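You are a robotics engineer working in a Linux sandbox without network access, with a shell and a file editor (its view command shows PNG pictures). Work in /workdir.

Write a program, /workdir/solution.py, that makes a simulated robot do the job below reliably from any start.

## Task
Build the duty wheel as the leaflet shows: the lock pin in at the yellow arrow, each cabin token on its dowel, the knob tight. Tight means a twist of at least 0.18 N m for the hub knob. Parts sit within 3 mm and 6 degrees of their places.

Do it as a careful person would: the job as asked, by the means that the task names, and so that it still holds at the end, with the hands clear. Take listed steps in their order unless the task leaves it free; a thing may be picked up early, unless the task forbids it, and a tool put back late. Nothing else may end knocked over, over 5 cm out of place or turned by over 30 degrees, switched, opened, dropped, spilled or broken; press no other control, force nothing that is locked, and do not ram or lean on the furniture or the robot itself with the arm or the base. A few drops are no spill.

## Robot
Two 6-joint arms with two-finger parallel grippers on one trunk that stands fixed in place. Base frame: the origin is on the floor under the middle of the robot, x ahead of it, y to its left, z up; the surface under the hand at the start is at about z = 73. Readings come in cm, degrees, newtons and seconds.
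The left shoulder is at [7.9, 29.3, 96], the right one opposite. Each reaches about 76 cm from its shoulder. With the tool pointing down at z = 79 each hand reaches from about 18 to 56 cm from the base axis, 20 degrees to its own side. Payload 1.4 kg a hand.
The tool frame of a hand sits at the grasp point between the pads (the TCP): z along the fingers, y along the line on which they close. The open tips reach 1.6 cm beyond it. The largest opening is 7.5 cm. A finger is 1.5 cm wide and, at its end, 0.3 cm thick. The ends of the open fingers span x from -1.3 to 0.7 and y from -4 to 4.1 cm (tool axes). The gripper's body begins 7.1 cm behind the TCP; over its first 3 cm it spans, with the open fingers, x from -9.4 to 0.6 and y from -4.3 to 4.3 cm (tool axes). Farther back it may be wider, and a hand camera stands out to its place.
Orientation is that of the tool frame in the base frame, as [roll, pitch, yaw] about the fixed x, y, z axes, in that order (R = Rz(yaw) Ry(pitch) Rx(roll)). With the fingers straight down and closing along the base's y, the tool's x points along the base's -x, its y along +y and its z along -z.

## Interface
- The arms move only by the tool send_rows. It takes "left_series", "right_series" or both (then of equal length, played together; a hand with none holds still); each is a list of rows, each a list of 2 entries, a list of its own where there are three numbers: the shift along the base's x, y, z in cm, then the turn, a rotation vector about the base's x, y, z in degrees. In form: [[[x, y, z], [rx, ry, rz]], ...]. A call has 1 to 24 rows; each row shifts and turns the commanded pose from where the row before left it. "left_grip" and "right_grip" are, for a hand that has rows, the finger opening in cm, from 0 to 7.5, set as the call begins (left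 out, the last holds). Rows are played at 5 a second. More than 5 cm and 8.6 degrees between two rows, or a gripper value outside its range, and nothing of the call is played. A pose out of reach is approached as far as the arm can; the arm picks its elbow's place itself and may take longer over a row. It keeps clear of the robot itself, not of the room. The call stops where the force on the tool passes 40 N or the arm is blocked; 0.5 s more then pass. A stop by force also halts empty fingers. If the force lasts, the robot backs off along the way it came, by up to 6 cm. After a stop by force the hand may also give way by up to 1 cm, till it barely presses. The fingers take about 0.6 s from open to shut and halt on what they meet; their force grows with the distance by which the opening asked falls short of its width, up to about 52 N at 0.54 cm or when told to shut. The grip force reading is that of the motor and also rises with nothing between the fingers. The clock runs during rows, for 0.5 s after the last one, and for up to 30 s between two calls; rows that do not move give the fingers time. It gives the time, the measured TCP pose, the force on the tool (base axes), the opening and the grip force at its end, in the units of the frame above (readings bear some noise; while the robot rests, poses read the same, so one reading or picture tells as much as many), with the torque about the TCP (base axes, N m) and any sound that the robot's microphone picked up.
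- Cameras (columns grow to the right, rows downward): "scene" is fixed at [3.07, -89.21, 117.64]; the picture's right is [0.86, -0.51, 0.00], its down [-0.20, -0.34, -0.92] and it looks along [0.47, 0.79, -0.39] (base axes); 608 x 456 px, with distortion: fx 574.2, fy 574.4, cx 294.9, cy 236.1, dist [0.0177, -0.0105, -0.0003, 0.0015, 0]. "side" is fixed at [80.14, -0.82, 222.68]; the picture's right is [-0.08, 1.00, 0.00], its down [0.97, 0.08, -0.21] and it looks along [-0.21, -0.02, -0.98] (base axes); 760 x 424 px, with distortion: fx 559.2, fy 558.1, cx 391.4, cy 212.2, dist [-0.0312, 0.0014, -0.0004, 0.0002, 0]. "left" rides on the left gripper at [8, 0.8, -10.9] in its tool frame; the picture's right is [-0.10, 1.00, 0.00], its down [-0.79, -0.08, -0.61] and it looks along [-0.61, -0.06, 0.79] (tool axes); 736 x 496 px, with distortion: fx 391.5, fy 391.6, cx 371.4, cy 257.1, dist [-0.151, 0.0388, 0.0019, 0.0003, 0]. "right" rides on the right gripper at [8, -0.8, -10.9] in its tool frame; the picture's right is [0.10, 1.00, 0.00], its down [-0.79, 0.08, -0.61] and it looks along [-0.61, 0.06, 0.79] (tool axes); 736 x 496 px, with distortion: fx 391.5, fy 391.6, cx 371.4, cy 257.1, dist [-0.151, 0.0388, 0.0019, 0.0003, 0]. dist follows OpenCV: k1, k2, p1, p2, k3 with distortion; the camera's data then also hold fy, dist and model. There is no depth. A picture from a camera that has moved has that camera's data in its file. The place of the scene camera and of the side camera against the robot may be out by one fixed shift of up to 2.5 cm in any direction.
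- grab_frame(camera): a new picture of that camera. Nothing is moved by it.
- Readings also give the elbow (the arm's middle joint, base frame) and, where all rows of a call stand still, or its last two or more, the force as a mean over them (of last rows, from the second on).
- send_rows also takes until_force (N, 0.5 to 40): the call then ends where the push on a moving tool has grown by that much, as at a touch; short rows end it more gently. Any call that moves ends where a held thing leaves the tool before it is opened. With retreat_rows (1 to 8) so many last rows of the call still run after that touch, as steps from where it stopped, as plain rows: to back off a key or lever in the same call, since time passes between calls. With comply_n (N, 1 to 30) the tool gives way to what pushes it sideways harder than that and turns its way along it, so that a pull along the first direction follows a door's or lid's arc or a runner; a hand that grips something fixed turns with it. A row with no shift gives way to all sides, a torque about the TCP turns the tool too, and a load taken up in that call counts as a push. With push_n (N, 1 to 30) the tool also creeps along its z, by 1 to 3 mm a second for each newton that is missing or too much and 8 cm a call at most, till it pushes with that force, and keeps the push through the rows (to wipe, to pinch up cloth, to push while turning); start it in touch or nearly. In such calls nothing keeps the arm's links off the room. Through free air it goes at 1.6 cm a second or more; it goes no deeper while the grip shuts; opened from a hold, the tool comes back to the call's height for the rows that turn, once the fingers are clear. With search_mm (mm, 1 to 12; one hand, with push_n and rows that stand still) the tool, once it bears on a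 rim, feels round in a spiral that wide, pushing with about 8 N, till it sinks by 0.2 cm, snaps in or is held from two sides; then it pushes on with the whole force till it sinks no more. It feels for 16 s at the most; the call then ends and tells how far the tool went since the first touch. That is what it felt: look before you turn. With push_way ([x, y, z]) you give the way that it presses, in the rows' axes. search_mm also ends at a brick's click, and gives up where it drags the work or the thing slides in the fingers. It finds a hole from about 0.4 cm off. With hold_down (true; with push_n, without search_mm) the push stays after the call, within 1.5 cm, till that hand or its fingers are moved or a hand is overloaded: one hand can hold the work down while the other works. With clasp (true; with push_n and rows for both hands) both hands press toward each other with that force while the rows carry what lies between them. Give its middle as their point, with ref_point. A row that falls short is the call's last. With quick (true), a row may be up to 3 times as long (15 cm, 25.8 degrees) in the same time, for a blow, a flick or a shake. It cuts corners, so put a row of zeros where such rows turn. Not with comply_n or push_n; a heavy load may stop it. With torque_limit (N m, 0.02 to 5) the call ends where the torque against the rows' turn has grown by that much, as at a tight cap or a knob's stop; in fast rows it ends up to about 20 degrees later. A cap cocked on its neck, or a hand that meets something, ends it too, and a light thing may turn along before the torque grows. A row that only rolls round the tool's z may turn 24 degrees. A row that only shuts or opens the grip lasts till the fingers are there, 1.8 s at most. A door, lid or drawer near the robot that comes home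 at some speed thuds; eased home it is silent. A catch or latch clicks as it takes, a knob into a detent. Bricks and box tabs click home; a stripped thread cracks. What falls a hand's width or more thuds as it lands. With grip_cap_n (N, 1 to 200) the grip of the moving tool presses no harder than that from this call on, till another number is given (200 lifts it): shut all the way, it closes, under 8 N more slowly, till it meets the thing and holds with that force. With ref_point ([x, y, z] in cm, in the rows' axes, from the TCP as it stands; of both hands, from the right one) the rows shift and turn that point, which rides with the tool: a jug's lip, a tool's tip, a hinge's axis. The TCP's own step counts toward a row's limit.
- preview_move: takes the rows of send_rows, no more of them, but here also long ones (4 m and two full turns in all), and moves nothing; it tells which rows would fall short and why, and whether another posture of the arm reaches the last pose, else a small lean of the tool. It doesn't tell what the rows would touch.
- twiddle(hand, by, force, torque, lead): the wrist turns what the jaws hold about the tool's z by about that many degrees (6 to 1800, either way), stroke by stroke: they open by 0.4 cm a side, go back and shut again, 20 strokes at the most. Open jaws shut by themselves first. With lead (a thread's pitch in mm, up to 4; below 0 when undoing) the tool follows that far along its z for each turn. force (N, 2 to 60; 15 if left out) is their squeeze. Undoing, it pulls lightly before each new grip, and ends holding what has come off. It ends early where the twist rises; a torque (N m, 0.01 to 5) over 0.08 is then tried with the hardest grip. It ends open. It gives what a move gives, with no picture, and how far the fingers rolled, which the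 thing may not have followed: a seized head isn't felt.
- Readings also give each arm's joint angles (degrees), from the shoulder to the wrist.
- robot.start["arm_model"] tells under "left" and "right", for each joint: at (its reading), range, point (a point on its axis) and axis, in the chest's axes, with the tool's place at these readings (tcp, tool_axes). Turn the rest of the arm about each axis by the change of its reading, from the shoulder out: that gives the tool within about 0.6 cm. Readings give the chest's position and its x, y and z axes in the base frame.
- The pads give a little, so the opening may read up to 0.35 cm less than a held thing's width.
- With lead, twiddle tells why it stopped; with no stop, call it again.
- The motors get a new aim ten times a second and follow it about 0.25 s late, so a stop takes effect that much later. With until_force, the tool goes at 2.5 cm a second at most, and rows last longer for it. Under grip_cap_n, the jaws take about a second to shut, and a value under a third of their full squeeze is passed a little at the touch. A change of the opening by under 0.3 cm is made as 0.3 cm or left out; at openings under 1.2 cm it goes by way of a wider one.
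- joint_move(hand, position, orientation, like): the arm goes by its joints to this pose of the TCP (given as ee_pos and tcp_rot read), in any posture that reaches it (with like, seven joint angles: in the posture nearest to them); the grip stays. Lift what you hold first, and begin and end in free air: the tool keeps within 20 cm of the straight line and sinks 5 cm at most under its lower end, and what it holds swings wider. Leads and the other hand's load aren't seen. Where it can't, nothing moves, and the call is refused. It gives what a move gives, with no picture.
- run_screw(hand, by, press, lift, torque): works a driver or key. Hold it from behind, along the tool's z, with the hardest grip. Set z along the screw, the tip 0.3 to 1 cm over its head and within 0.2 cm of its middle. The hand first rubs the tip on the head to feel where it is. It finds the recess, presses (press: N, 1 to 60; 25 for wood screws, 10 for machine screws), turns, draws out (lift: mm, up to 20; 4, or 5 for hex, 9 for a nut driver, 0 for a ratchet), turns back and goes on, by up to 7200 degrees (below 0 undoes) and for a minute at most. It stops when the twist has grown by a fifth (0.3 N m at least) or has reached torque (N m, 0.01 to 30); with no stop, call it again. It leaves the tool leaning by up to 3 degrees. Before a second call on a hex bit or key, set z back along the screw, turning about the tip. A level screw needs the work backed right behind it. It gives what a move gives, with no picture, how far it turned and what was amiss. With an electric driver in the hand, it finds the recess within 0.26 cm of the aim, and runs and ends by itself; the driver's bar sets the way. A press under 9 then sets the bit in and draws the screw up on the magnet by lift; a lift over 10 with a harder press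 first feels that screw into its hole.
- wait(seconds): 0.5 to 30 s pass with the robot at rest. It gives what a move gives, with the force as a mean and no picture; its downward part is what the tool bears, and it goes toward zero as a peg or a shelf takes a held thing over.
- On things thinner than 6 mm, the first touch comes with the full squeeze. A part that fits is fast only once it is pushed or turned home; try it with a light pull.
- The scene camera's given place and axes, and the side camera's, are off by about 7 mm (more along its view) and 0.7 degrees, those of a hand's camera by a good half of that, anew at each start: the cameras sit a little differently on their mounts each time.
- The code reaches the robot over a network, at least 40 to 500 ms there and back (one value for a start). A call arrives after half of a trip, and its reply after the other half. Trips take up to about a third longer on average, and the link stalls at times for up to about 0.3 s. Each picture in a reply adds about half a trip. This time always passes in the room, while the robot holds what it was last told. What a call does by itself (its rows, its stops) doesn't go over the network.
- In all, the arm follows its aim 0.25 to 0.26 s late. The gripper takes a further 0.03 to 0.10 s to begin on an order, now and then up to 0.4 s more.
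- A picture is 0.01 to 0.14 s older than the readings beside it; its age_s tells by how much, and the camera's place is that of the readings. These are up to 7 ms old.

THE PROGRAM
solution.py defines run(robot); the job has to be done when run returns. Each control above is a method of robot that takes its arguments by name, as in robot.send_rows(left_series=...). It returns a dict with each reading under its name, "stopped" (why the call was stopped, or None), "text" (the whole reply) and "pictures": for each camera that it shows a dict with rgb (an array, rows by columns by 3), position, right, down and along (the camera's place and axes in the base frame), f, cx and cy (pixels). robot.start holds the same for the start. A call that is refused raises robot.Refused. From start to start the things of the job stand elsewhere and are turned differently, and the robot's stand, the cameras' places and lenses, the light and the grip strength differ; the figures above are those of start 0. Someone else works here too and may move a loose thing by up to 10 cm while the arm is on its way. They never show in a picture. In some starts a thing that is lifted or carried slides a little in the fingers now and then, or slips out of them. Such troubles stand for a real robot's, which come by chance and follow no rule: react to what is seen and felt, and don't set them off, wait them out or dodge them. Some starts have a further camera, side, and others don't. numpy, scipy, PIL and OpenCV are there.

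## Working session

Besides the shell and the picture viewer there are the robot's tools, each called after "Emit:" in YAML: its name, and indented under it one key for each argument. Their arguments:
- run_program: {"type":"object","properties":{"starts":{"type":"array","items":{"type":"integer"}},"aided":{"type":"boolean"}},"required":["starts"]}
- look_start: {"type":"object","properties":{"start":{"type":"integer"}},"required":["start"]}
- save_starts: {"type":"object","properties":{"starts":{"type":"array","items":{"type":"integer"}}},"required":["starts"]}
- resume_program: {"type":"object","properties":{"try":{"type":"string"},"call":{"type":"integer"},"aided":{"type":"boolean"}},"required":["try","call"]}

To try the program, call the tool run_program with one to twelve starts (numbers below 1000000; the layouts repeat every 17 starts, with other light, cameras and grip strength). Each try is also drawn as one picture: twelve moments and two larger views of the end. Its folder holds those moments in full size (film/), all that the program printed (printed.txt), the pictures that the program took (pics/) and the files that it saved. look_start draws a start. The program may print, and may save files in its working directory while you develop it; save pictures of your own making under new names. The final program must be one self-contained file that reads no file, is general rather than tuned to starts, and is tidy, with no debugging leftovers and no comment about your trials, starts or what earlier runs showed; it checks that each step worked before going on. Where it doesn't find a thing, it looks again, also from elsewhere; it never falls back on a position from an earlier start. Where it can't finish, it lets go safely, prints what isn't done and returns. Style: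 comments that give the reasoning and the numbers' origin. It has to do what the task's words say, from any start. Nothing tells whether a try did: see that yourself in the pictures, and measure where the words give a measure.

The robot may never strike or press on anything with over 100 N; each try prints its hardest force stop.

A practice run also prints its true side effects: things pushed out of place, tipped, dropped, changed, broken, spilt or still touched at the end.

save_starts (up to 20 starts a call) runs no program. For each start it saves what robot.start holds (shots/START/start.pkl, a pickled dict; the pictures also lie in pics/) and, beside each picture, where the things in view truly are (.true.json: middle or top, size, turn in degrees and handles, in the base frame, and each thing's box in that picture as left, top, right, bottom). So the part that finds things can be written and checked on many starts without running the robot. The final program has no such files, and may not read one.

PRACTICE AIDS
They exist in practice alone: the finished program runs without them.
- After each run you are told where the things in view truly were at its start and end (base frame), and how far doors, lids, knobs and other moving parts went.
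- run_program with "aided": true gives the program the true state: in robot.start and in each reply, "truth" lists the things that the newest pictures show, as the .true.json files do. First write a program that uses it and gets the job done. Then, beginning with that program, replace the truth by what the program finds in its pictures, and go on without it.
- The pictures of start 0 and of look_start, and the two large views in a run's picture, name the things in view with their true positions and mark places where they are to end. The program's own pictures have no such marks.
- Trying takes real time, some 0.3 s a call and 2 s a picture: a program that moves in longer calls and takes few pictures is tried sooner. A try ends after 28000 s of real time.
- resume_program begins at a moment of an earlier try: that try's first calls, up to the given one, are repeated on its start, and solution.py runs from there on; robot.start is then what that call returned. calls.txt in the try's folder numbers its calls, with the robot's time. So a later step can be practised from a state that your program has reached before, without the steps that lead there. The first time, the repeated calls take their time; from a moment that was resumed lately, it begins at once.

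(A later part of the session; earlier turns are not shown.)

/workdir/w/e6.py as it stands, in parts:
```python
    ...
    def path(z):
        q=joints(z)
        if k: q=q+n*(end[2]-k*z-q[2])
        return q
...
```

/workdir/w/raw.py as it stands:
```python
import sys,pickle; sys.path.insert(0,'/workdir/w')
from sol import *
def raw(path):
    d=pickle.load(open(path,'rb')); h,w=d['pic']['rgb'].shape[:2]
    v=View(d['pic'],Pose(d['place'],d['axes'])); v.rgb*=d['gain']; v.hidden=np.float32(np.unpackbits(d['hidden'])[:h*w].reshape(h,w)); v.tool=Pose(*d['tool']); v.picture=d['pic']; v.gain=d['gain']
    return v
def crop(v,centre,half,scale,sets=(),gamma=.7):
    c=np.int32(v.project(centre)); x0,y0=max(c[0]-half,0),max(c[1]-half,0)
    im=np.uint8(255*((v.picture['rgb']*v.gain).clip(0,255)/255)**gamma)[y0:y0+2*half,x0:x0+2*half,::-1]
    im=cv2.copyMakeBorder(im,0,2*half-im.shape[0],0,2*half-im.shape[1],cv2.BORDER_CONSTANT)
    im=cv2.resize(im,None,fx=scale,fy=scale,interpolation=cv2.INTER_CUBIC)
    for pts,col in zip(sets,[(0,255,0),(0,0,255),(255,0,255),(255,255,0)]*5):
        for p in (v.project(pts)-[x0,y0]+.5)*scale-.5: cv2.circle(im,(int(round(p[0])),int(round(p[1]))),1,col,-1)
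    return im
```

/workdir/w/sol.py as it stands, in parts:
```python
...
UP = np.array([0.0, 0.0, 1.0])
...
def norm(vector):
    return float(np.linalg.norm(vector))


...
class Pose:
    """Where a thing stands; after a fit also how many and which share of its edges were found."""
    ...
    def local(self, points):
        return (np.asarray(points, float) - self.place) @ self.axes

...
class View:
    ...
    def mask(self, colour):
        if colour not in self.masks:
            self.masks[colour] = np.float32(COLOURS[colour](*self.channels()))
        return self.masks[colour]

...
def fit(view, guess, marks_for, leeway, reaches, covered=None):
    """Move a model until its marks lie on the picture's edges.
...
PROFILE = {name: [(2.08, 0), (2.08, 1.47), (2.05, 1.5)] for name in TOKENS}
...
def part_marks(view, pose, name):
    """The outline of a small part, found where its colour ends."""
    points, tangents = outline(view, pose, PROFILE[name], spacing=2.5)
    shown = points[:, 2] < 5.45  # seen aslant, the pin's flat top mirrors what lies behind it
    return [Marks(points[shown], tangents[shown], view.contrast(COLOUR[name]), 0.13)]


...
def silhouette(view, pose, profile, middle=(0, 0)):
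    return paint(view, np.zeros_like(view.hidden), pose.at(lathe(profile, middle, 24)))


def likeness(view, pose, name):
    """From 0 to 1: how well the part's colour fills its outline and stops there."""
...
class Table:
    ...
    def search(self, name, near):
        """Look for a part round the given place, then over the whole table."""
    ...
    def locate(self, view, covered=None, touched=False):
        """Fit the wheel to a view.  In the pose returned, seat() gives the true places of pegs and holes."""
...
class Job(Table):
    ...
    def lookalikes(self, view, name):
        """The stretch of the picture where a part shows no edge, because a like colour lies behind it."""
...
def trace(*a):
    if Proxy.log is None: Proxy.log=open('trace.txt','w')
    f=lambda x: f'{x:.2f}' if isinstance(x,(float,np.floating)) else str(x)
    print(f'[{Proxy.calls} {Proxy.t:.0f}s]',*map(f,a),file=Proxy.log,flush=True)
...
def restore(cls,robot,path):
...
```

View /workdir/w/a.png

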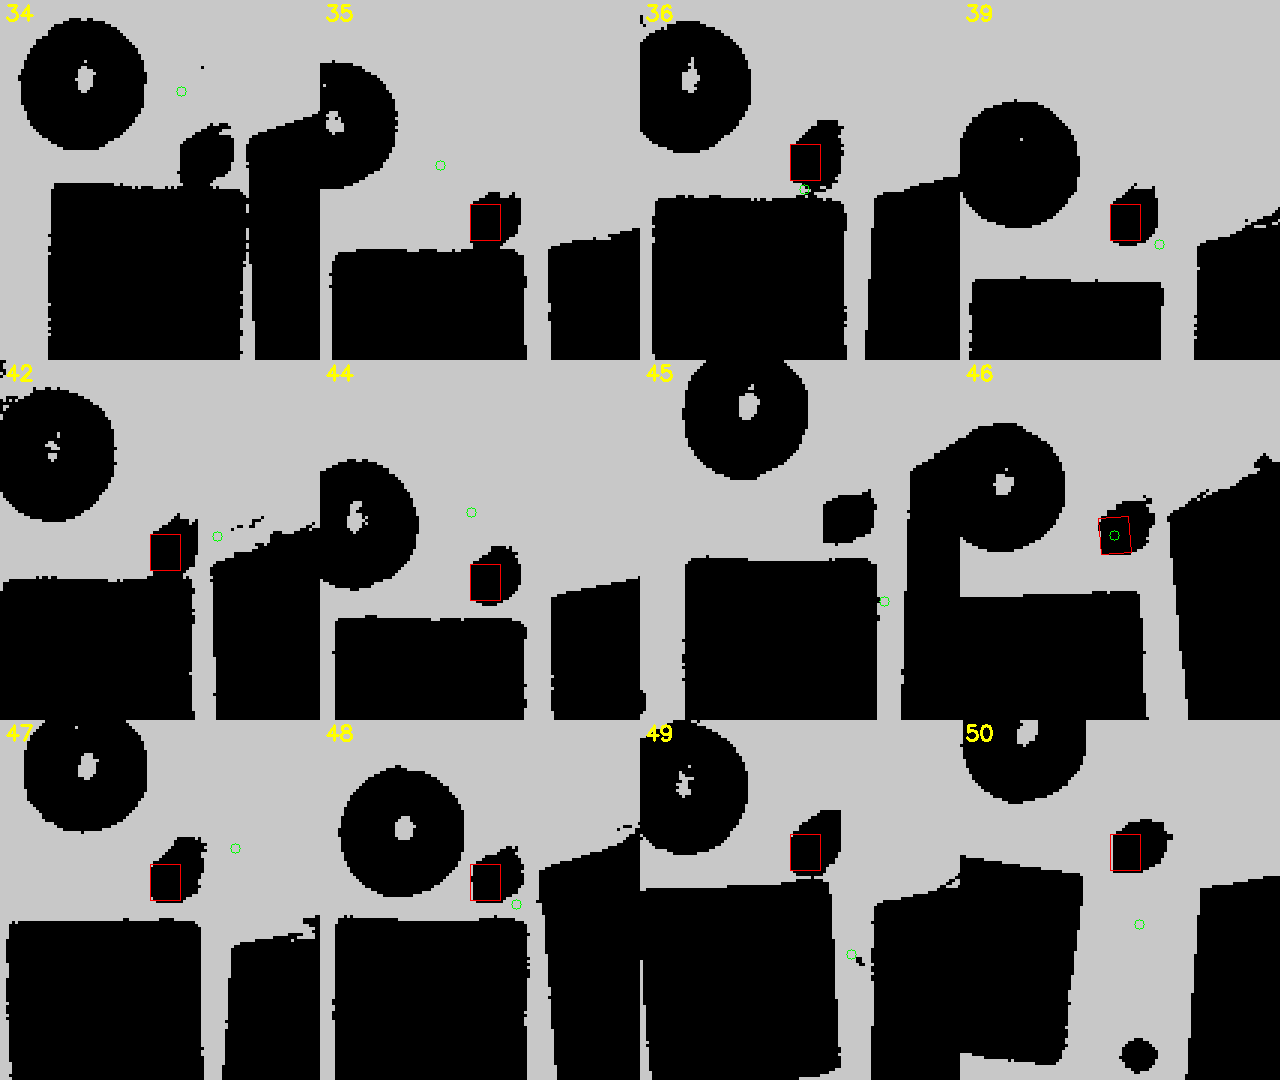

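```bash
cd /workdir && awk '/put_collar1/,0' runs/028_start34/trace.txt | grep -v held | cut -c1-190 | head -150
```

```text
[340 636s] CHECKPOINT put_collar1
[340 636s] ===== collar 1.64 left 47 -18.60 -36.13 None
[343 645s] far [60.72 11.44 72.77] 0.95
[345 648s] near [60.89 11.67 72.64] 0.64 miss [0.13 0.3  0.04] J3 91
[347 652s] near [60.97 11.63 72.62] 0.59 miss [ 0.37 -0.13  0.09] J3 91
[349 656s] near [60.98 11.62 72.64] 0.60 miss [-0.05  0.13  0.06] J3 90
[350 657s] grip 2.65 41.00
[353 662s]   at [-0.1  -0.03  4.45] lean 0.55 wheel [58.53 -8.61 74.33] 0.18 0.96 569 F [-3.9, 3.4, 0.1] J3 54
[355 666s]   at [-0.34 -0.38  2.14] lean 0.46 wheel [58.69 -8.32 74.32] 0.16 0.89 595 F [-0.4, -0.1, 1.4] J3 56
[357 670s]   at [0.2  0.03 2.8 ] lean 0.59 wheel [58.7  -8.34 74.32] 0.15 0.87 585 F [-0.3, 0.2, 0.6] J3 57
[359 674s]   at [-0.05 -0.06  2.52] lean 0.21 wheel [58.7  -8.33 74.32] 0.17 0.88 586 F [-0.2, -0.7, 0.5] J3 56
[361 678s]   at [0.11 0.03 1.6 ] lean 0.48 wheel [58.71 -8.35 74.27] 0.18 0.91 619 F [-3.1, 1.6, 5.8] J3 57
[361 678s] MISSED
[363 682s]   at [ 0.03 -0.07  2.44] lean 0.27 wheel [58.71 -8.34 74.34] 0.21 0.88 584 F [-0.1, -0.7, 0.9] J3 57
[365 687s]   at [0.07 0.09 0.74] lean 0.12 wheel [58.68 -8.35 74.32] 0.15 0.88 605 F [0.2, 0.0, 0.6] J3 57
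[367 689s]   at [0.08 0.01 0.67] lean 0.20 wheel [58.61 -8.49 74.26] 0.18 0.89 612 F [-3.5, 1.8, 5.5] J3 58
[367 689s] ROCK
[369 694s]   at [ 0.08 -0.03  0.63] lean 0.21 wheel [58.71 -8.45 74.5 ] 0.33 0.86 593 F [0.6, -1.4, 3.6] J3 57
[369 694s] ROCK
[371 698s]   at [-0.04  0.    0.73] lean 0.31 wheel [58.58 -8.62 74.49] 0.33 0.87 596 F [1.6, -0.3, 1.3] J3 57
[371 698s] ROCK
[373 702s]   at [-0.04  0.    0.72] lean 0.32 wheel [58.59 -8.58 74.39] 0.23 0.86 597 F [-6.5, 4.6, 3.1] J3 56
[373 702s] ROCK
[375 706s]   at [-0.04 -0.01  0.7 ] lean 0.28 wheel [58.5  -8.61 74.25] 0.11 0.88 604 F [-7.4, 5.0, 5.6] J3 56
[375 706s] ROCK
[377 710s]   at [-0.05 -0.01  0.68] lean 0.21 wheel [58.57 -8.52 74.23] 0.13 0.87 599 F [-7.9, 5.8, 5.1] J3 57
[377 710s] ROCK
[379 715s]   at [-0.05 -0.02  0.68] lean 0.49 wheel [58.64 -8.41 74.23] 0.13 0.86 589 F [-9.6, 5.3, 5.7] J3 58
[379 715s] ROCK
[381 719s]   at [-0.05 -0.02  0.67] lean 0.39 wheel [58.74 -8.41 74.43] 0.33 0.87 594 F [-1.5, 1.1, 3.8] J3 57
[381 719s] ROCK
[383 723s]   at [-0.24  0.11  0.76] lean 0.26 wheel [58.71 -8.47 74.44] 0.32 0.86 595 F [-0.9, -0.4, 5.4] J3 57
[383 723s] TROUBLE the collar does not go home
[392 740s] CHECKPOINT put_collar2
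[392 740s] ===== collar 1.61 left 47 -18.71 -36.12 None
[394 742s] far [61.73 11.2  72.98] 0.97
[396 746s] near [61.86 11.27 72.7 ] 0.79 miss [-0.22  0.11 -0.6 ] J3 87
[398 749s] near [61.86 11.26 72.68] 0.60 miss [0.07 0.08 0.03] J3 87
[399 751s] grip 2.63 41.20
[402 756s]   at [-0.16  0.04  4.6 ] lean 0.50 wheel [58.54 -8.64 74.35] 0.18 0.95 557 F [-4.0, 4.2, 0.1] J3 55
[404 760s]   at [-0.2  -0.31  2.48] lean 0.26 wheel [58.72 -8.33 74.34] 0.18 0.89 591 F [0.5, 0.1, 0.5] J3 57
[406 764s]   at [ 0.05 -0.16  2.7 ] lean 0.16 wheel [58.71 -8.33 74.31] 0.13 0.88 590 F [0.3, -0.3, 0.5] J3 57
[408 768s]   at [0.09 0.09 0.76] lean 0.34 wheel [58.69 -8.34 74.32] 0.11 0.89 618 F [-0.9, -0.4, 1.0] J3 59
[410 770s]   at [ 0.12 -0.1   0.56] lean 0.63 wheel [58.53 -8.62 74.29] 0.14 0.87 593 F [-4.3, 2.9, 3.9] J3 59
[410 770s] ROCK
[412 774s]   at [ 0.11 -0.11  0.56] lean 1.00 wheel [58.67 -8.47 74.47] 0.28 0.88 603 F [0.3, -1.0, 2.9] J3 60
[412 774s] ROCK
[414 779s]   at [ 0.1  -0.11  0.55] lean 0.61 wheel [58.57 -8.63 74.48] 0.29 0.88 601 F [1.5, -1.1, 1.1] J3 59
[414 779s] ROCK
[416 783s]   at [ 0.1  -0.12  0.53] lean 0.65 wheel [58.6  -8.57 74.38] 0.20 0.87 599 F [-5.5, 1.6, 3.1] J3 59
[416 783s] ROCK
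[418 787s]   at [ 0.1  -0.13  0.53] lean 0.76 wheel [58.49 -8.65 74.26] 0.13 0.87 597 F [-6.0, 5.8, 4.2] J3 59
[418 787s] ROCK
[420 791s]   at [ 0.1  -0.13  0.53] lean 1.02 wheel [58.6  -8.47 74.26] 0.11 0.89 608 F [-7.2, 4.7, 4.5] J3 59
[420 791s] ROCK
[422 796s]   at [ 0.1  -0.13  0.52] lean 0.60 wheel [58.65 -8.41 74.24] 0.15 0.88 603 F [-8.4, 4.5, 6.6] J3 58
[422 796s] ROCK
[424 800s]   at [-0.08  0.02  0.  ] lean 1.95 wheel [58.75 -8.42 74.46] 0.25 0.87 585 F [-0.1, -1.0, 4.2] J3 59
[428 805s] done collar [-0.05 -0.05  0.09] 0.82 0.82 ray [ 0.64 -0.55 -0.54]
[428 805s] CHECKPOINT put_knob1
[428 805s] ===== knob 1.66 left 47 0.13 -41.21 None
[430 809s] far [58.94 30.41 72.69] 0.96
[432 813s] near [58.86 30.33 72.55] 0.99 miss [ 0.25 -0.12  0.26] J3 108
[434 817s] near [58.87 30.32 72.55] 1.00 miss [ 0.06 -0.03 -0.09] J3 108
[435 818s] grip 3.25 41.20
[438 824s]   at [-0.26 -0.17  4.17] lean 0.67 wheel [58.54 -8.67 74.31] 0.24 0.94 484 F [-5.2, 2.7, 0.1] J3 55
[440 828s]   at [ 0.3  -0.61  2.15] lean 0.58 wheel [58.72 -8.38 74.32] 0.14 0.90 575 F [0.3, -0.6, 1.2] J3 54
[442 832s]   at [ 0.36 -0.35  1.56] lean 0.35 wheel [58.72 -8.38 74.32] 0.25 0.89 560 F [0.2, -0.4, 1.4] J3 54
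[444 836s]   at [ 0.65 -0.52  0.95] lean 0.93 wheel [58.69 -8.39 74.28] 0.23 0.92 590 F [-0.1, -0.4, 2.5] J3 55
[444 836s] MISSED
[446 840s]   at [-0.01 -0.13  1.79] lean 0.16 wheel [58.72 -8.38 74.29] 0.26 0.90 569 F [0.1, -0.4, 0.3] J3 57
[448 845s]   at [ 0.01 -0.05  0.73] lean 0.24 wheel [58.73 -8.3  74.28] 0.33 0.95 609 F [-2.5, 0.7, 4.3] J3 59
[452 850s] done knob [ 0.16  0.09 -0.03] 0.53 0.59 ray [ 0.58 -0.6  -0.55]
[452 850s] CHECKPOINT tighten_knob1
[452 850s] screw right 35 -37.81 82.19
[455 860s] knob [-0.44  0.    4.09] 0.56 0.67 board [58.42 -7.97 74.4 ] -88.53
[457 864s] knob [-0.2 -0.   4.8] 0.90 0.96 board [58.41 -8.02 74.4 ] -88.55
[457 864s]    miss [ 0.24 -0.01  1.01]
[459 870s] grip 3.33 6.00
[460 874s]    stroke [0. 0. 0.] [ 0.06 -0.38 -0.36] F [-4.6, -4.5, -0.7] T [-0.03, 0.1, 0.09] 5.80
[462 875s] knob [0.14 0.15 4.7 ] 0.55 0.60 board [58.57 -8.61 74.4 ] -88.85
[464 880s] knob [-0.4   0.01  4.67] 0.69 0.78 board [58.53 -8.34 74.4 ] -88.90
[464 880s]    miss [-0.04 -0.36 -0.11]
[465 882s] grip 3.33 5.50
[466 887s]    stroke [ 0.17 -0.49 -0.  ] [ 0.23 -0.29 -0.28] F [-5.8, -3.9, 0.4] T [0.01, -0.06, 0.04] 10.00
[468 888s] knob [0.12 0.14 4.67] 0.50 0.57 board [58.58 -8.54 74.4 ] -88.78
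[470 893s] knob [-0.32  0.    4.67] 0.86 0.93 board [58.52 -8.33 74.4 ] -88.81
[470 893s]    miss [-0.2   0.31  0.07]
[471 896s] grip 3.25 20.30
[472 901s]    stroke [ 0.05 -0.1   0.  ] [-0.12 -0.05  0.59] F [-5.0, -2.9, 1.7] T [-0.03, 0.11, 0.09] 11.20
[475 906s] knob [-0.43  0.01  4.6 ] 0.75 0.82 board [58.52 -8.38 74.4 ] -88.90
[475 906s]    miss [0.07 0.11 0.02]
[477 910s] grip 3.30 11.00
[478 914s]    stroke [ 0.05 -0.1   0.  ] [-0.03 -0.08 -0.07] F [-4.1, -2.9, 0.9] T [-0.11, 0.15, 0.03] 10.40
[481 920s] knob [ 0.97 -0.28  5.  ] 0.51 0.51 board [58.54 -8.35 74.4 ] -88.88
[482 920s] done knob [-0.34  0.01 -0.22] 0.78 0.83 ray [ 0.08  0.9  -0.43]
[484 926s] done knob [-0.07  0.22 -0.41] 0.90 0.90 ray [ 0.58  0.24 -0.78]
[486 929s] done knob [-0.31  0.08 -0.57] 0.76 0.79 ray [ 0.2   0.66 -0.72]
[488 934s] done knob [ 0.16  0.23 -0.35] 0.78 0.79 ray [ 0.68 -0.36 -0.63]
[488 934s] TROUBLE the knob did not stay in its place
[490 938s] CHECKPOINT put_knob2
[525 1006s] ===== knob 1.07 right 30 12.01 17.15 None
[527 1010s] far [59.05 -8.09 78.5 ] 0.53
[529 1013s] near [58.9  -8.11 78.91] 0.47 miss [-0.06 -0.01  0.48] J3 59
[531 1017s] near [58.87 -8.17 78.97] 0.54 miss [ 0.1  -0.17  0.24] J3 62
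[533 1022s] near [58.99 -8.1  78.9 ] 0.49 miss [ 0.08  0.16 -0.2 ] J3 61
[535 1026s] near [59.07 -8.04 79.  ] 0.51 miss [0.2  0.05 0.23] J3 62
[537 1030s] near [59.03 -8.08 78.88] 0.52 miss [-0.12 -0.   -0.22] J3 60
[538 1032s] grip 3.30 41.30
[541 1036s] TROUBLE the board is not where it was
[552 1056s] CHECKPOINT put_knob3
[552 1056s] ===== knob 1.30 right 25 22.33 17.39 None
[554 1058s] far [57.37 -9.02 78.94] 0.75
[556 1062s] near [56.68 -8.9  79.23] 0.52 miss [-0.71  0.66  0.74] J3 59
[558 1066s] near [57.27 -8.69 79.  ] 0.50 miss [ 0.56 -0.03 -0.26] J3 63
[560 1070s] near [56.9 -8.8 79.1] 0.44 miss [-0.51  0.01  0.05] J3 59
[562 1074s] near [57.3  -8.64 78.96] 0.45 miss [ 0.45  0.09 -0.28] J3 61
[564 1078s] near [56.86 -8.81 79.11] 0.51 miss [-0.46  0.02  0.14] J3 59
[566 1082s] near [57.33 -8.66 78.98] 0.53 miss [ 0.48 -0.05  0.07] J3 61
[568 1086s] near [57.29 -8.67 78.99] 0.43 miss [-0.05 -0.01 -0.03] J3 59
[569 1088s] grip 3.30 41.00
[572 1092s] TROUBLE the board is not where it was
[583 1111s] CHECKPOINT put_knob4
[583 1111s] ===== knob 1.49 left 44 -38.82 -38.86 None
[586 1119s] far [55.19 -9.94 78.93] 0.71
[588 1123s] near [55.33 -9.7  78.96] 0.63 miss [-0.21  0.18 -0.15] J3 61
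[590 1127s] near [55.34 -9.73 78.98] 0.72 miss [ 0.09  0.03 -0.05] J3 62
[591 1129s] grip 3.30 40.80
[594 1133s]   at [ 0.2  -0.15  0.52] lean 2.64 wheel [53.44 -8.26 74.6 ] 0.60 0.89 586 F [4.3, -3.7, -3.4] J3 62
[596 1137s] TROUBLE the board is not where it was
[608 1164s] CHECKPOINT put_knob5
[608 1164s] ===== knob 0.90 right 15 26.04 26.35 None
[610 1167s] far [52.33 -7.11 78.88] 0.93
[612 1171s] near [52.25 -6.98 78.94] 0.71 miss [-0.37  0.14 -0.12] J3 56
[614 1175s] near [52.19 -6.99 78.97] 0.71 miss [-0.11  0.11  0.05] J3 55
[615 1177s] grip 3.25 40.90
[618 1180s]   at [-0.21 -0.13  0.83] lean 0.73 wheel [50.73 -7.74 76.13] 2.87 0.94 713 F [1.6, 0.6, -10.5] J3 52
[620 1184s]   at [-0.36 -0.2   0.91] lean 7.22 wheel [50.62 -8.05 74.5 ] 0.92 0.95 693 F [3.2, 1.7, 0.1] J3 46
[622 1188s]   at [-0.32 -0.18  0.87] lean 2.15 wheel [50.65 -8.05 74.48] 0.82 0.96 726 F [2.8, 0.7, 3.2] J3 61
[624 1192s]   at [-0.31 -0.19  0.87] lean 1.76 wheel [50.93 -7.98 74.5 ] 0.78 0.96 723 F [2.9, -0.5, 0.0] J3 60
[626 1196s]   at [-0.32 -0.19  0.87] lean 1.94 wheel [50.99 -7.81 74.5 ] 0.76 0.95 720 F [1.8, -2.0, -1.2] J3 59
[628 1200s]   at [-0.31 -0.19  0.87] lean 1.70 wheel [51.05 -7.72 74.4 ] 0.76 0.95 714 F [0.8, -1.6, 5.5] J3 59
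[628 1200s] MISSED
[630 1204s]   at [-0.31 -0.19  0.87] lean 1.48 wheel [51.03 -7.77 74.5 ] 0.77 0.95 717 F [5.0, 1.3, 2.2] J3 60
[632 1208s]   at [-0.33 -0.17  0.87] lean 2.27 wheel [50.55 -8.   74.48] 0.61 0.96 726 F [4.4, 0.0, 4.9] J3 61
[634 1211s]   at [-0.31 -0.19  0.87] lean 1.22 wheel [50.54 -8.03 74.48] 0.56 0.94 712 F [4.6, 0.6, 4.4] J3 64
[636 1215s]   at [-0.32 -0.2   0.87] lean 2.02 wheel [50.13 -8.16 74.47] 0.54 0.96 721 F [2.3, -2.4, 0.8] J3 64
[638 1219s]   at [-0.3  -0.2   0.86] lean 0.84 wheel [50.07 -8.16 74.41] 0.57 0.96 726 F [2.4, -1.9, 6.3] J3 67
[638 1219s] MISSED
[640 1223s]   at [-0.33 -0.21  0.89] lean 2.26 wheel [49.34 -8.01 74.46] 0.64 0.95 711 F [0.1, -2.2, 1.0] J3 66
```

```bash
cd /workdir && python - <<'E'
import glob,re
for f in sorted(glob.glob('runs/02[68]_start*/trace.txt')):
    out=[];cur=None
    for l in open(f):
        m=re.search(r'===== (\w+) ([\d.]+) (\w+) (-?\d+)',l)
        if m: cur=[m[1],m[3][0]+m[4],0,0,0]; out.append(cur)
        elif cur and 'ROCK' in l: cur[2]+=1
        elif cur and 'MISSED' in l: cur[3]+=1
        elif cur and 'TROUBLE' in l: cur[4]+=1
    print(f[5:16],' '.join(f"{c[0][:3]}:{c[1]}"+(f"/R{c[2]}" if c[2] else '')+(f"/M{c[3]}" if c[3] else '')+('/T' if c[4] else '') for c in out))
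E
grep -h -B3 -A3 ROCK runs/028_start3[56]/trace.txt runs/028_start4*/trace.txt | grep -v held | cut -c1-170 | head -70
```

```text
026_start17 
026_start23 spa:l15 dis:r0 pin:r35/M1 blu:l15/T blu:l15/T blu:r15 yel:l30 red:r40 gre:r20 pur:l8 ora:l15 col:l40 kno:l20/M17/T kno:l15/M17/T kno:l25/T
026_start25 spa:l20 dis:r15/R1 pin:r40/R1 blu:r44/T blu:r47/T blu:r50/T blu:r54/T blu:r40/T blu:r54/T blu:r40/T blu:r47/T blu:r54/T
028_start34 spa:l47 spa:l47 spa:l47 dis:r30/T pin:r47 blu:r47/T blu:r47/T blu:r47/M2 yel:r44 red:l40 gre:r20 pur:l35 ora:r44 col:l47/R8/M1/T col:l47/R7 kno:l47/M1/T kno:r30/T kno:r25/T kno:l44/T kno:r15/M9/T kno:l35/T kno:l25/T kno:r8/T kno:l20/T
028_start35 spa:l35 dis:r30 pin:r44 blu:l-30 blu:r35 yel:l30 red:l15 gre:l8 pur:l35 ora:l30 col:l20 kno:l25/M1/T
028_start36 spa:l30 dis:r15 pin:r35 blu:r25/M1 yel:l40/M1 red:r44 gre:r8 pur:l20 ora:l40 col:l35 kno:l35/M2/T kno:l35/T kno:l50/T kno:l25/T kno:r8/M7/T kno:l15/T kno:l15/T kno:r8/M3/T kno:l8/T
028_start39 
028_start42 spa:l20 dis:r15 pin:r44 blu:l-15 blu:r20 yel:l30 red:l15 gre:r15 pur:l15/T
028_start44 spa:l15/M1 dis:r30 pin:r47 blu:l40/M1 yel:l25 red:l15 gre:l0 pur:l8 ora:l25 col:l20 kno:l30/M1
028_start45 spa:r30 dis:r30/T
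028_start46 spa:l30 dis:r20 pin:r30 blu:l20 yel:l30 red:l30/M1 gre:l20 pur:l8 ora:l8 col:l20 kno:l20/M1
028_start47 spa:l30 dis:r20 pin:r57 blu:r25 yel:l40/M5 red:l25 gre:l15 pur:l25 ora:l40 col:r50 kno:l30/M1
028_start48 
028_start49 spa:r0 dis:r0 pin:r47 blu:r15 yel:l50/T yel:l47 red:l40 gre:r25 pur:l35 ora:l50/T
028_start50 spa:l44 dis:r0 pin:r35 blu:l15/M3/T
```

```bash
cd /workdir && cat w/zoom.py; python w/zoom.py 3 1.6 230,100,510,330 runs/028_start34 455 462 464 475 481 482 && cp w/a.png w/b.png; awk '/tighten_knob1/,/put_knob2/' runs/028_start36/trace.txt | grep -v -e stroke -e grip -e miss | cut -c1-150 | head -50
```

```text
import sys,pickle,cv2,numpy as np
cols=int(sys.argv[1]); sc=float(sys.argv[2]); x0,y0,x1,y1=map(int,sys.argv[3].split(',')); ims=[]; d0=None
for a in sys.argv[4:]:
    if not a.isdigit(): d0=a; continue
    d=pickle.load(open(f'{d0}/dbg/{int(a):04d}.pkl','rb')); im=d['pic']['rgb'][y0:y1,x0:x1,::-1]
    im=np.uint8(255*(im/255.)**0.65); im=cv2.resize(im,None,fx=sc,fy=sc,interpolation=cv2.INTER_CUBIC); cv2.putText(im,a,(5,20),0,.6,(255,255,255)); ims.append(im)
ims+=[ims[0]*0]*(-len(ims)%cols)
cv2.imwrite('/workdir/w/a.png',np.vstack([np.hstack(ims[i:i+cols]) for i in range(0,len(ims),cols)]))
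[330 602s] CHECKPOINT tighten_knob1
[330 602s] screw right 20 -52.82 107.18
[333 611s] knob [-0.51 -0.23  3.85] 0.49 0.62 board [51.81 -5.86 74.4 ] -90.53
[334 611s] done knob [-0.5  -0.23 -0.94] 0.52 0.62 ray [-0.22  0.59 -0.78]
[336 616s] done knob [-0.01  0.04 -0.07] 0.77 0.77 ray [ 0.52  0.25 -0.82]
[336 616s] TROUBLE the knob was lost from sight
[338 620s] CHECKPOINT tighten_knob2
[338 620s] screw right 20 -52.70 107.30
[340 624s] knob [-0.44 -0.22  3.95] 0.51 0.62 board [51.94 -6.17 74.4 ] -90.86
[342 629s] knob [-0.07 -0.06  4.8 ] 0.51 0.58 board [51.87 -5.81 74.4 ] -90.40
[349 643s] knob [0.07 0.1  4.71] 0.54 0.55 board [51.84 -6.34 74.4 ] -90.80
[352 650s] knob [-0.04  0.01  4.76] 0.43 0.48 board [51.9  -6.16 74.4 ] -90.93
[353 650s] done knob [-0.15 -0.07 -0.13] 0.43 0.48 ray [-0.28  0.7  -0.65]
[355 657s] done knob [-0.06  0.15 -0.26] 0.87 0.87 ray [ 0.5   0.26 -0.83]
[355 657s] TROUBLE the knob was lost from sight
[357 660s] CHECKPOINT tighten_knob3
[357 660s] screw right 30 -52.72 107.28
[359 665s] knob [-0.17 -0.07  4.63] 0.43 0.47 board [51.84 -6.19 74.4 ] -91.08
[360 665s] done knob [-0.17 -0.07 -0.17] 0.44 0.48 ray [-0.25  0.69 -0.67]
[362 670s] done knob [-0.05  0.12 -0.2 ] 0.84 0.84 ray [ 0.51  0.26 -0.82]
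[362 670s] TROUBLE the knob was lost from sight
[364 674s] CHECKPOINT tighten_knob4
[364 674s] screw right 40 -52.66 107.34
[366 678s] knob [0.41 0.36 5.03] 0.46 0.51 board [51.96 -6.19 74.4 ] -91.20
[367 678s] done knob [0.4  0.36 0.23] 0.47 0.52 ray [-0.28  0.77 -0.57]
[369 683s] done knob [-0.06  0.13 -0.2 ] 0.87 0.87 ray [ 0.51  0.26 -0.82]
[369 683s] TROUBLE the knob was lost from sight
[371 688s] CHECKPOINT tighten_knob5
[371 688s] screw right 47 -52.68 107.32
[373 692s] knob [-0.59 -0.19  4.55] 0.51 0.59 board [52.39 -6.07 74.4 ] -91.06
[374 692s] done knob [-0.7  -0.22 -0.28] 0.53 0.66 ray [-0.29  0.84 -0.46]
[376 697s] done knob [-0.08  0.15 -0.26] 0.91 0.91 ray [ 0.49  0.26 -0.83]
[376 697s] TROUBLE the knob was lost from sight
[378 701s] CHECKPOINT tighten_knob6
[378 701s] screw left 44 -98.12 21.88
[381 709s] knob [-0.05  0.08  4.76] 0.50 0.57 board [52.16 -6.21 74.4 ] -90.49
[383 714s] knob [-0.06  0.19  4.75] 0.90 0.93 board [52.2  -6.05 74.4 ] -90.67
[387 722s] knob [ 0.19 -0.07  4.69] 0.69 0.72 board [51.89 -6.37 74.4 ] -90.97
[389 727s] knob [-0.04  0.15  4.72] 0.82 0.85 board [51.97 -6.34 74.4 ] -91.06
[393 735s] knob [ 0.12 -0.06  4.67] 0.68 0.68 board [51.94 -6.29 74.4 ] -90.94
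[395 740s] knob [-0.06  0.15  4.67] 0.77 0.80 board [51.99 -6.33 74.4 ] -91.12
[400 753s] knob [-0.05  0.16  4.63] 0.81 0.83 board [51.96 -6.33 74.4 ] -91.07
[405 767s] knob [-0.05  0.18  4.58] 0.69 0.72 board [51.98 -6.35 74.4 ] -91.05
[410 780s] knob [-0.05  0.18  4.54] 0.74 0.74 board [51.92 -6.27 74.4 ] -91.05
[416 794s] knob [ 0.42 -0.81  4.68] 0.73 0.74 board [51.96 -6.32 74.4 ] -91.10
[417 794s] done knob [-0.05  0.13 -0.29] 0.56 0.61 ray [ 0.9   0.29 -0.32]
[417 794s] TROUBLE the knob was lost from sight
[419 799s] CHECKPOINT tighten_knob7
[419 799s] screw left 44 -98.32 21.68
[421 800s] knob [-0.05  0.07  4.52] 0.60 0.62 board [52.1  -6.26 74.4 ] -90.62
```

View /workdir/w/b.png

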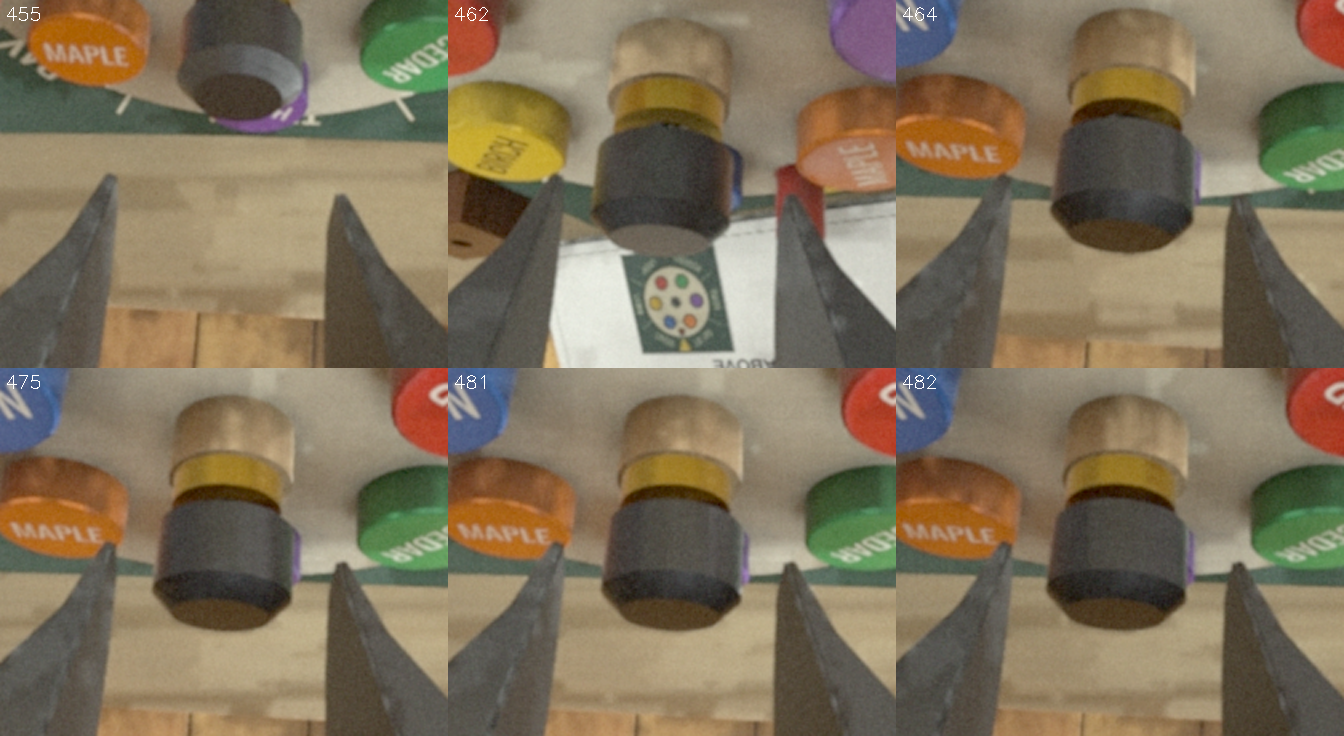

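```bash
cd /workdir && cat > w/t40.py <<'E'
import sys,re; sys.path.insert(0,'/workdir/w')
from raw import *
import sol
for n in map(int,sys.argv[1:]):
    R=f'runs/028_start{n}'
    job=restore(Job,None,f'{R}/state_tighten_knob1.pkl'); h=4.8; out=[]
    on=False
    for l in open(f'{R}/trace.txt'):
        if 'CHECKPOINT tighten_knob1' in l: on=True
        if 'CHECKPOINT put_knob2' in l and on: break
        m=re.match(r'\[(\d+) \d+s\] (done )?knob \[([^\]]*)\]',l)
        if not m: continue
        v=raw(f'{R}/dbg/{int(m[1]):04d}.pkl')
        try: wheel=job.locate(v)
        except Trouble: out.append('LOST'); continue
        cov=job.lookalikes(v,'knob')
        k=fit(v,wheel*Pose(h*UP),lambda p: part_marks(v,p,'knob'),[.07,.07,.1,.3,.3,1],(10,6,4,2.5,2),cov)
        f=wheel.local(k.place); sc=likeness(v,k,'knob')
        ins=silhouette(v,k,PROFILE['knob'])*(1-v.hidden); fill=(v.mask('black')*ins).sum()/max(ins.sum(),1)
        out.append(f"{m[1]}{'d' if m[2] else ''}: {f[2]:.2f} ({norm(f[:2]):.2f}) sh{k.share:.2f} n{k.count} fill{fill:.2f} sw{getattr(k,'swell',0):.1f}")
        if k.share>.5: h+=0.5*(f[2]-h)
    print('==',n)
    for i in range(0,len(out),3): print('  ',' | '.join(out[i:i+3]))
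E
python w/t40.py 34 35 36 44 46 47
```

```text
== 34
   452d: 4.84 (0.05) sh0.57 n74 fill0.95 sw-0.3 | 455: 4.45 (0.04) sh0.61 n43 fill0.86 sw-0.9 | 457: 4.82 (0.11) sh0.96 n72 fill0.86 sw-0.3
   462: 4.76 (0.08) sh0.60 n68 fill0.94 sw-0.4 | 464: 4.78 (0.13) sh0.77 n65 fill0.94 sw-0.7 | 468: 4.72 (0.05) sh0.58 n68 fill0.96 sw-0.4
   470: 4.75 (0.11) sh0.89 n66 fill0.94 sw-0.6 | 475: 4.71 (0.12) sh0.82 n64 fill0.90 sw-0.7 | 481: 4.67 (0.11) sh0.80 n66 fill0.91 sw-0.7
   482d: 4.67 (0.11) sh0.80 n66 fill0.94 sw-0.6 | 484d: 4.63 (0.02) sh0.91 n82 fill0.88 sw-0.5 | 486d: 4.53 (0.02) sh0.79 n49 fill0.92 sw-0.7
   488d: 4.62 (0.05) sh0.79 n65 fill0.93 sw-0.5
== 35
   340d: 4.80 (0.04) sh0.75 n77 fill0.92 sw-0.2 | 342: 4.84 (0.06) sh0.61 n66 fill0.94 sw-0.3 | 344: 4.84 (0.05) sh0.60 n68 fill0.98 sw-0.3
   348: 4.80 (0.07) sh0.90 n103 fill0.80 sw-0.4 | 350: 4.79 (0.08) sh0.52 n61 fill0.98 sw-0.5 | 354: 4.75 (0.07) sh0.92 n110 fill0.94 sw-0.4
   356: 4.75 (0.05) sh0.58 n67 fill0.98 sw-0.4 | 362: 4.71 (0.05) sh0.57 n66 fill0.98 sw-0.4 | 368: 4.66 (0.04) sh0.52 n60 fill0.98 sw-0.3
   373: 4.60 (0.05) sh0.62 n72 fill0.98 sw-0.5 | 379: 4.54 (0.03) sh0.53 n62 fill0.98 sw-0.3 | 380d: 4.56 (0.04) sh0.55 n64 fill0.99 sw-0.3
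   384: 4.56 (0.03) sh0.84 n87 fill0.90 sw-0.2 | 386: 4.54 (0.05) sh0.59 n69 fill0.96 sw-0.3 | 391: 4.51 (0.07) sh0.77 n89 fill0.94 sw-0.3
   393: 4.50 (0.03) sh0.68 n81 fill0.96 sw-0.2 | 397: 4.46 (0.07) sh0.85 n102 fill0.95 sw-0.3 | 399: 4.45 (0.04) sh0.73 n84 fill0.94 sw-0.2
   405: 4.40 (0.04) sh0.81 n94 fill0.94 sw-0.2 | 411: 4.35 (0.05) sh0.87 n102 fill0.94 sw-0.3 | 417: 4.31 (0.06) sh0.84 n98 fill0.92 sw-0.4
   427: 4.26 (0.04) sh0.87 n102 fill0.95 sw-0.4 | 437: 4.21 (0.05) sh0.85 n99 fill0.94 sw-0.4 | 447: 4.17 (0.05) sh0.81 n95 fill0.94 sw-0.4
   457: 4.11 (0.05) sh0.83 n97 fill0.94 sw-0.4 | 468: 4.11 (0.05) sh0.82 n96 fill0.96 sw-0.3 | 480d: 4.09 (0.02) sh0.85 n87 fill0.89 sw-0.3
== 36
   328d: 4.80 (0.08) sh0.48 n62 fill0.89 sw-0.6 | 330d: 4.81 (0.04) sh0.68 n58 fill0.87 sw-0.4 | 333: 4.71 (0.10) sh0.46 n38 fill0.94 sw0.0
   334d: 4.70 (0.09) sh0.46 n38 fill0.84 sw-0.0 | 336d: 4.78 (0.01) sh0.76 n66 fill0.87 sw-0.1 | 340: 4.63 (0.02) sh0.49 n41 fill0.88 sw-0.4
   342: 4.81 (0.05) sh0.59 n54 fill0.97 sw-0.2 | 349: 4.75 (0.05) sh0.55 n68 fill0.75 sw-0.3 | 352: 4.74 (0.06) sh0.57 n52 fill0.96 sw-0.4
   353d: 4.79 (0.09) sh0.49 n46 fill0.95 sw0.1 | 355d: 4.73 (0.02) sh0.86 n74 fill0.88 sw-0.4 | 359: 4.74 (0.04) sh0.46 n38 fill0.88 sw-0.3
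   360d: 4.73 (0.05) sh0.51 n42 fill0.87 sw-0.4 | 362d: 4.73 (0.02) sh0.85 n73 fill0.76 sw-0.3 | 366: 4.78 (0.13) sh0.54 n47 fill0.93 sw0.3
   367d: 4.78 (0.13) sh0.57 n50 fill0.93 sw0.3 | 369d: 4.76 (0.02) sh0.86 n75 fill0.85 sw-0.3 | 373: 4.73 (0.18) sh0.59 n54 fill0.93 sw-1.0
   374d: 4.73 (0.13) sh0.63 n57 fill0.94 sw-0.5 | 376d: 4.73 (0.04) sh0.90 n80 fill0.87 sw-0.4 | 381: 4.79 (0.07) sh0.56 n67 fill0.97 sw-0.3
   383: 4.76 (0.10) sh0.91 n93 fill0.87 sw-0.3 | 387: 4.71 (0.09) sh0.72 n94 fill0.86 sw-0.4 | 389: 4.73 (0.07) sh0.84 n87 fill0.87 sw-0.3
   393: 4.67 (0.07) sh0.67 n90 fill0.86 sw-0.3 | 395: 4.68 (0.09) sh0.81 n81 fill0.88 sw-0.3 | 400: 4.64 (0.09) sh0.84 n86 fill0.88 sw-0.3
   405: 4.60 (0.09) sh0.71 n72 fill0.89 sw-0.3 | 410: 4.56 (0.10) sh0.71 n74 fill0.88 sw-0.4 | 416: 4.52 (0.08) sh0.72 n73 fill0.88 sw-0.3
   417d: 4.50 (0.32) sh0.74 n80 fill0.85 sw1.5 | 421: 4.55 (0.06) sh0.62 n75 fill0.97 sw-0.3 | 423: 4.50 (0.31) sh0.76 n81 fill0.84 sw1.5
   424d: 4.50 (0.31) sh0.78 n83 fill0.82 sw1.5 | 429: 4.50 (0.03) sh0.63 n52 fill0.87 sw-0.3 | 431: 4.52 (0.21) sh0.71 n67 fill0.93 sw0.7
   437: 4.47 (0.05) sh0.49 n59 fill0.81 sw-0.3 | 438d: 4.47 (0.05) sh0.46 n56 fill0.79 sw-0.2 | 440d: 4.46 (0.03) sh0.85 n73 fill0.88 sw-0.6
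   442d: 4.46 (0.04) sh0.76 n52 fill0.79 sw-0.4 | 444d: 4.43 (0.04) sh0.93 n79 fill0.90 sw-0.6
== 44
   336d: 4.89 (0.10) sh0.77 n87 fill0.92 sw-0.2 | 338: 4.84 (0.11) sh0.76 n81 fill0.93 sw-0.3 | 340: 4.83 (0.10) sh0.64 n78 fill0.93 sw-0.3
   344: 4.83 (0.08) sh0.82 n99 fill0.95 sw-0.4 | 346: 4.80 (0.10) sh0.67 n84 fill0.93 sw-0.3 | 351: 4.79 (0.07) sh0.83 n104 fill0.95 sw-0.5
   353: 4.74 (0.08) sh0.69 n82 fill0.95 sw-0.4 | 358: 4.70 (0.09) sh0.74 n90 fill0.94 sw-0.2 | 364: 4.66 (0.09) sh0.66 n80 fill0.92 sw-0.2
   370: 4.61 (0.09) sh0.81 n99 fill0.92 sw-0.2 | 375: 4.57 (0.09) sh0.80 n98 fill0.90 sw-0.2 | 381: 4.51 (0.08) sh0.84 n103 fill0.95 sw-0.2
   386: 4.47 (0.07) sh0.87 n107 fill0.93 sw-0.3 | 391: 4.42 (0.07) sh0.80 n98 fill0.92 sw-0.2 | 397: 4.37 (0.07) sh0.85 n105 fill0.92 sw-0.3
   403: 4.32 (0.06) sh0.82 n101 fill0.92 sw-0.3 | 409: 4.27 (0.07) sh0.88 n108 fill0.94 sw-0.3 | 418: 4.22 (0.08) sh0.80 n99 fill0.89 sw-0.2
   428: 4.17 (0.07) sh0.90 n111 fill0.91 sw-0.3 | 438: 4.12 (0.07) sh0.84 n102 fill0.93 sw-0.3 | 450d: 4.14 (0.05) sh0.74 n76 fill0.91 sw-0.4
== 46
   301d: 4.77 (0.02) sh0.77 n63 fill0.76 sw-0.1 | 303: 4.81 (0.05) sh0.72 n80 fill0.91 sw-0.2 | 305: 4.82 (0.05) sh0.67 n83 fill0.86 sw-0.2
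   309: 4.81 (0.06) sh0.74 n92 fill0.90 sw-0.3 | 311: 4.79 (0.02) sh0.64 n82 fill0.93 sw-0.1 | 316: 4.77 (0.05) sh0.76 n91 fill0.90 sw-0.3
   318: 4.73 (0.03) sh0.72 n88 fill0.88 sw-0.3 | 324: 4.69 (0.01) sh0.71 n90 fill0.89 sw-0.3 | 330: 4.65 (0.01) sh0.74 n93 fill0.92 sw-0.3
   335: 4.60 (0.01) sh0.79 n100 fill0.93 sw-0.3 | 341: 4.56 (0.01) sh0.72 n91 fill0.85 sw-0.2 | 346: 4.50 (0.02) sh0.86 n108 fill0.92 sw-0.3
   352: 4.45 (0.00) sh0.83 n104 fill0.93 sw-0.3 | 358: 4.40 (0.00) sh0.87 n110 fill0.89 sw-0.3 | 363: 4.35 (0.00) sh0.86 n108 fill0.81 sw-0.3
   369: 4.30 (0.00) sh0.86 n108 fill0.80 sw-0.3 | 375: 4.26 (0.01) sh0.90 n113 fill0.86 sw-0.3 | 385: 4.21 (0.00) sh0.89 n111 fill0.84 sw-0.3
   394: 4.15 (0.02) sh0.85 n106 fill0.87 sw-0.3 | 403: 4.11 (0.02) sh0.85 n107 fill0.81 sw-0.3 | 415d: 4.08 (0.01) sh0.76 n65 fill0.76 sw-0.4
== 47
   336d: 4.84 (0.06) sh0.62 n71 fill0.93 sw-0.2 | 339: 4.82 (0.08) sh0.60 n49 fill0.89 sw0.4 | 341: 4.83 (0.09) sh0.60 n51 fill0.97 sw-0.3
   346: 4.81 (0.08) sh0.67 n80 fill0.94 sw-0.3 | 348: 4.79 (0.09) sh0.60 n53 fill0.97 sw-0.3 | 353: 4.79 (0.07) sh0.74 n93 fill0.95 sw-0.3
   355: 4.78 (0.06) sh0.54 n45 fill0.96 sw0.1 | 361: 4.77 (0.09) sh0.57 n49 fill0.94 sw0.3 | 366: 4.76 (0.16) sh0.74 n64 fill0.95 sw0.6
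   371: 4.66 (0.09) sh0.68 n59 fill0.95 sw0.1 | 377: 4.57 (0.06) sh0.73 n64 fill0.96 sw-0.2 | 383: 4.53 (0.06) sh0.85 n74 fill0.95 sw-0.2
   388: 4.47 (0.06) sh0.89 n77 fill0.95 sw-0.3 | 393: 4.42 (0.06) sh0.91 n80 fill0.95 sw-0.3 | 398: 4.36 (0.06) sh0.87 n76 fill0.96 sw-0.3
   404: 4.31 (0.07) sh0.95 n84 fill0.94 sw-0.4 | 413: 4.26 (0.08) sh0.89 n79 fill0.95 sw-0.3 | 423: 4.20 (0.08) sh0.93 n83 fill0.95 sw-0.4
   433: 4.14 (0.07) sh0.86 n76 fill0.93 sw-0.4 | 445d: 4.08 (0.05) sh0.77 n79 fill0.92 sw-0.3
```

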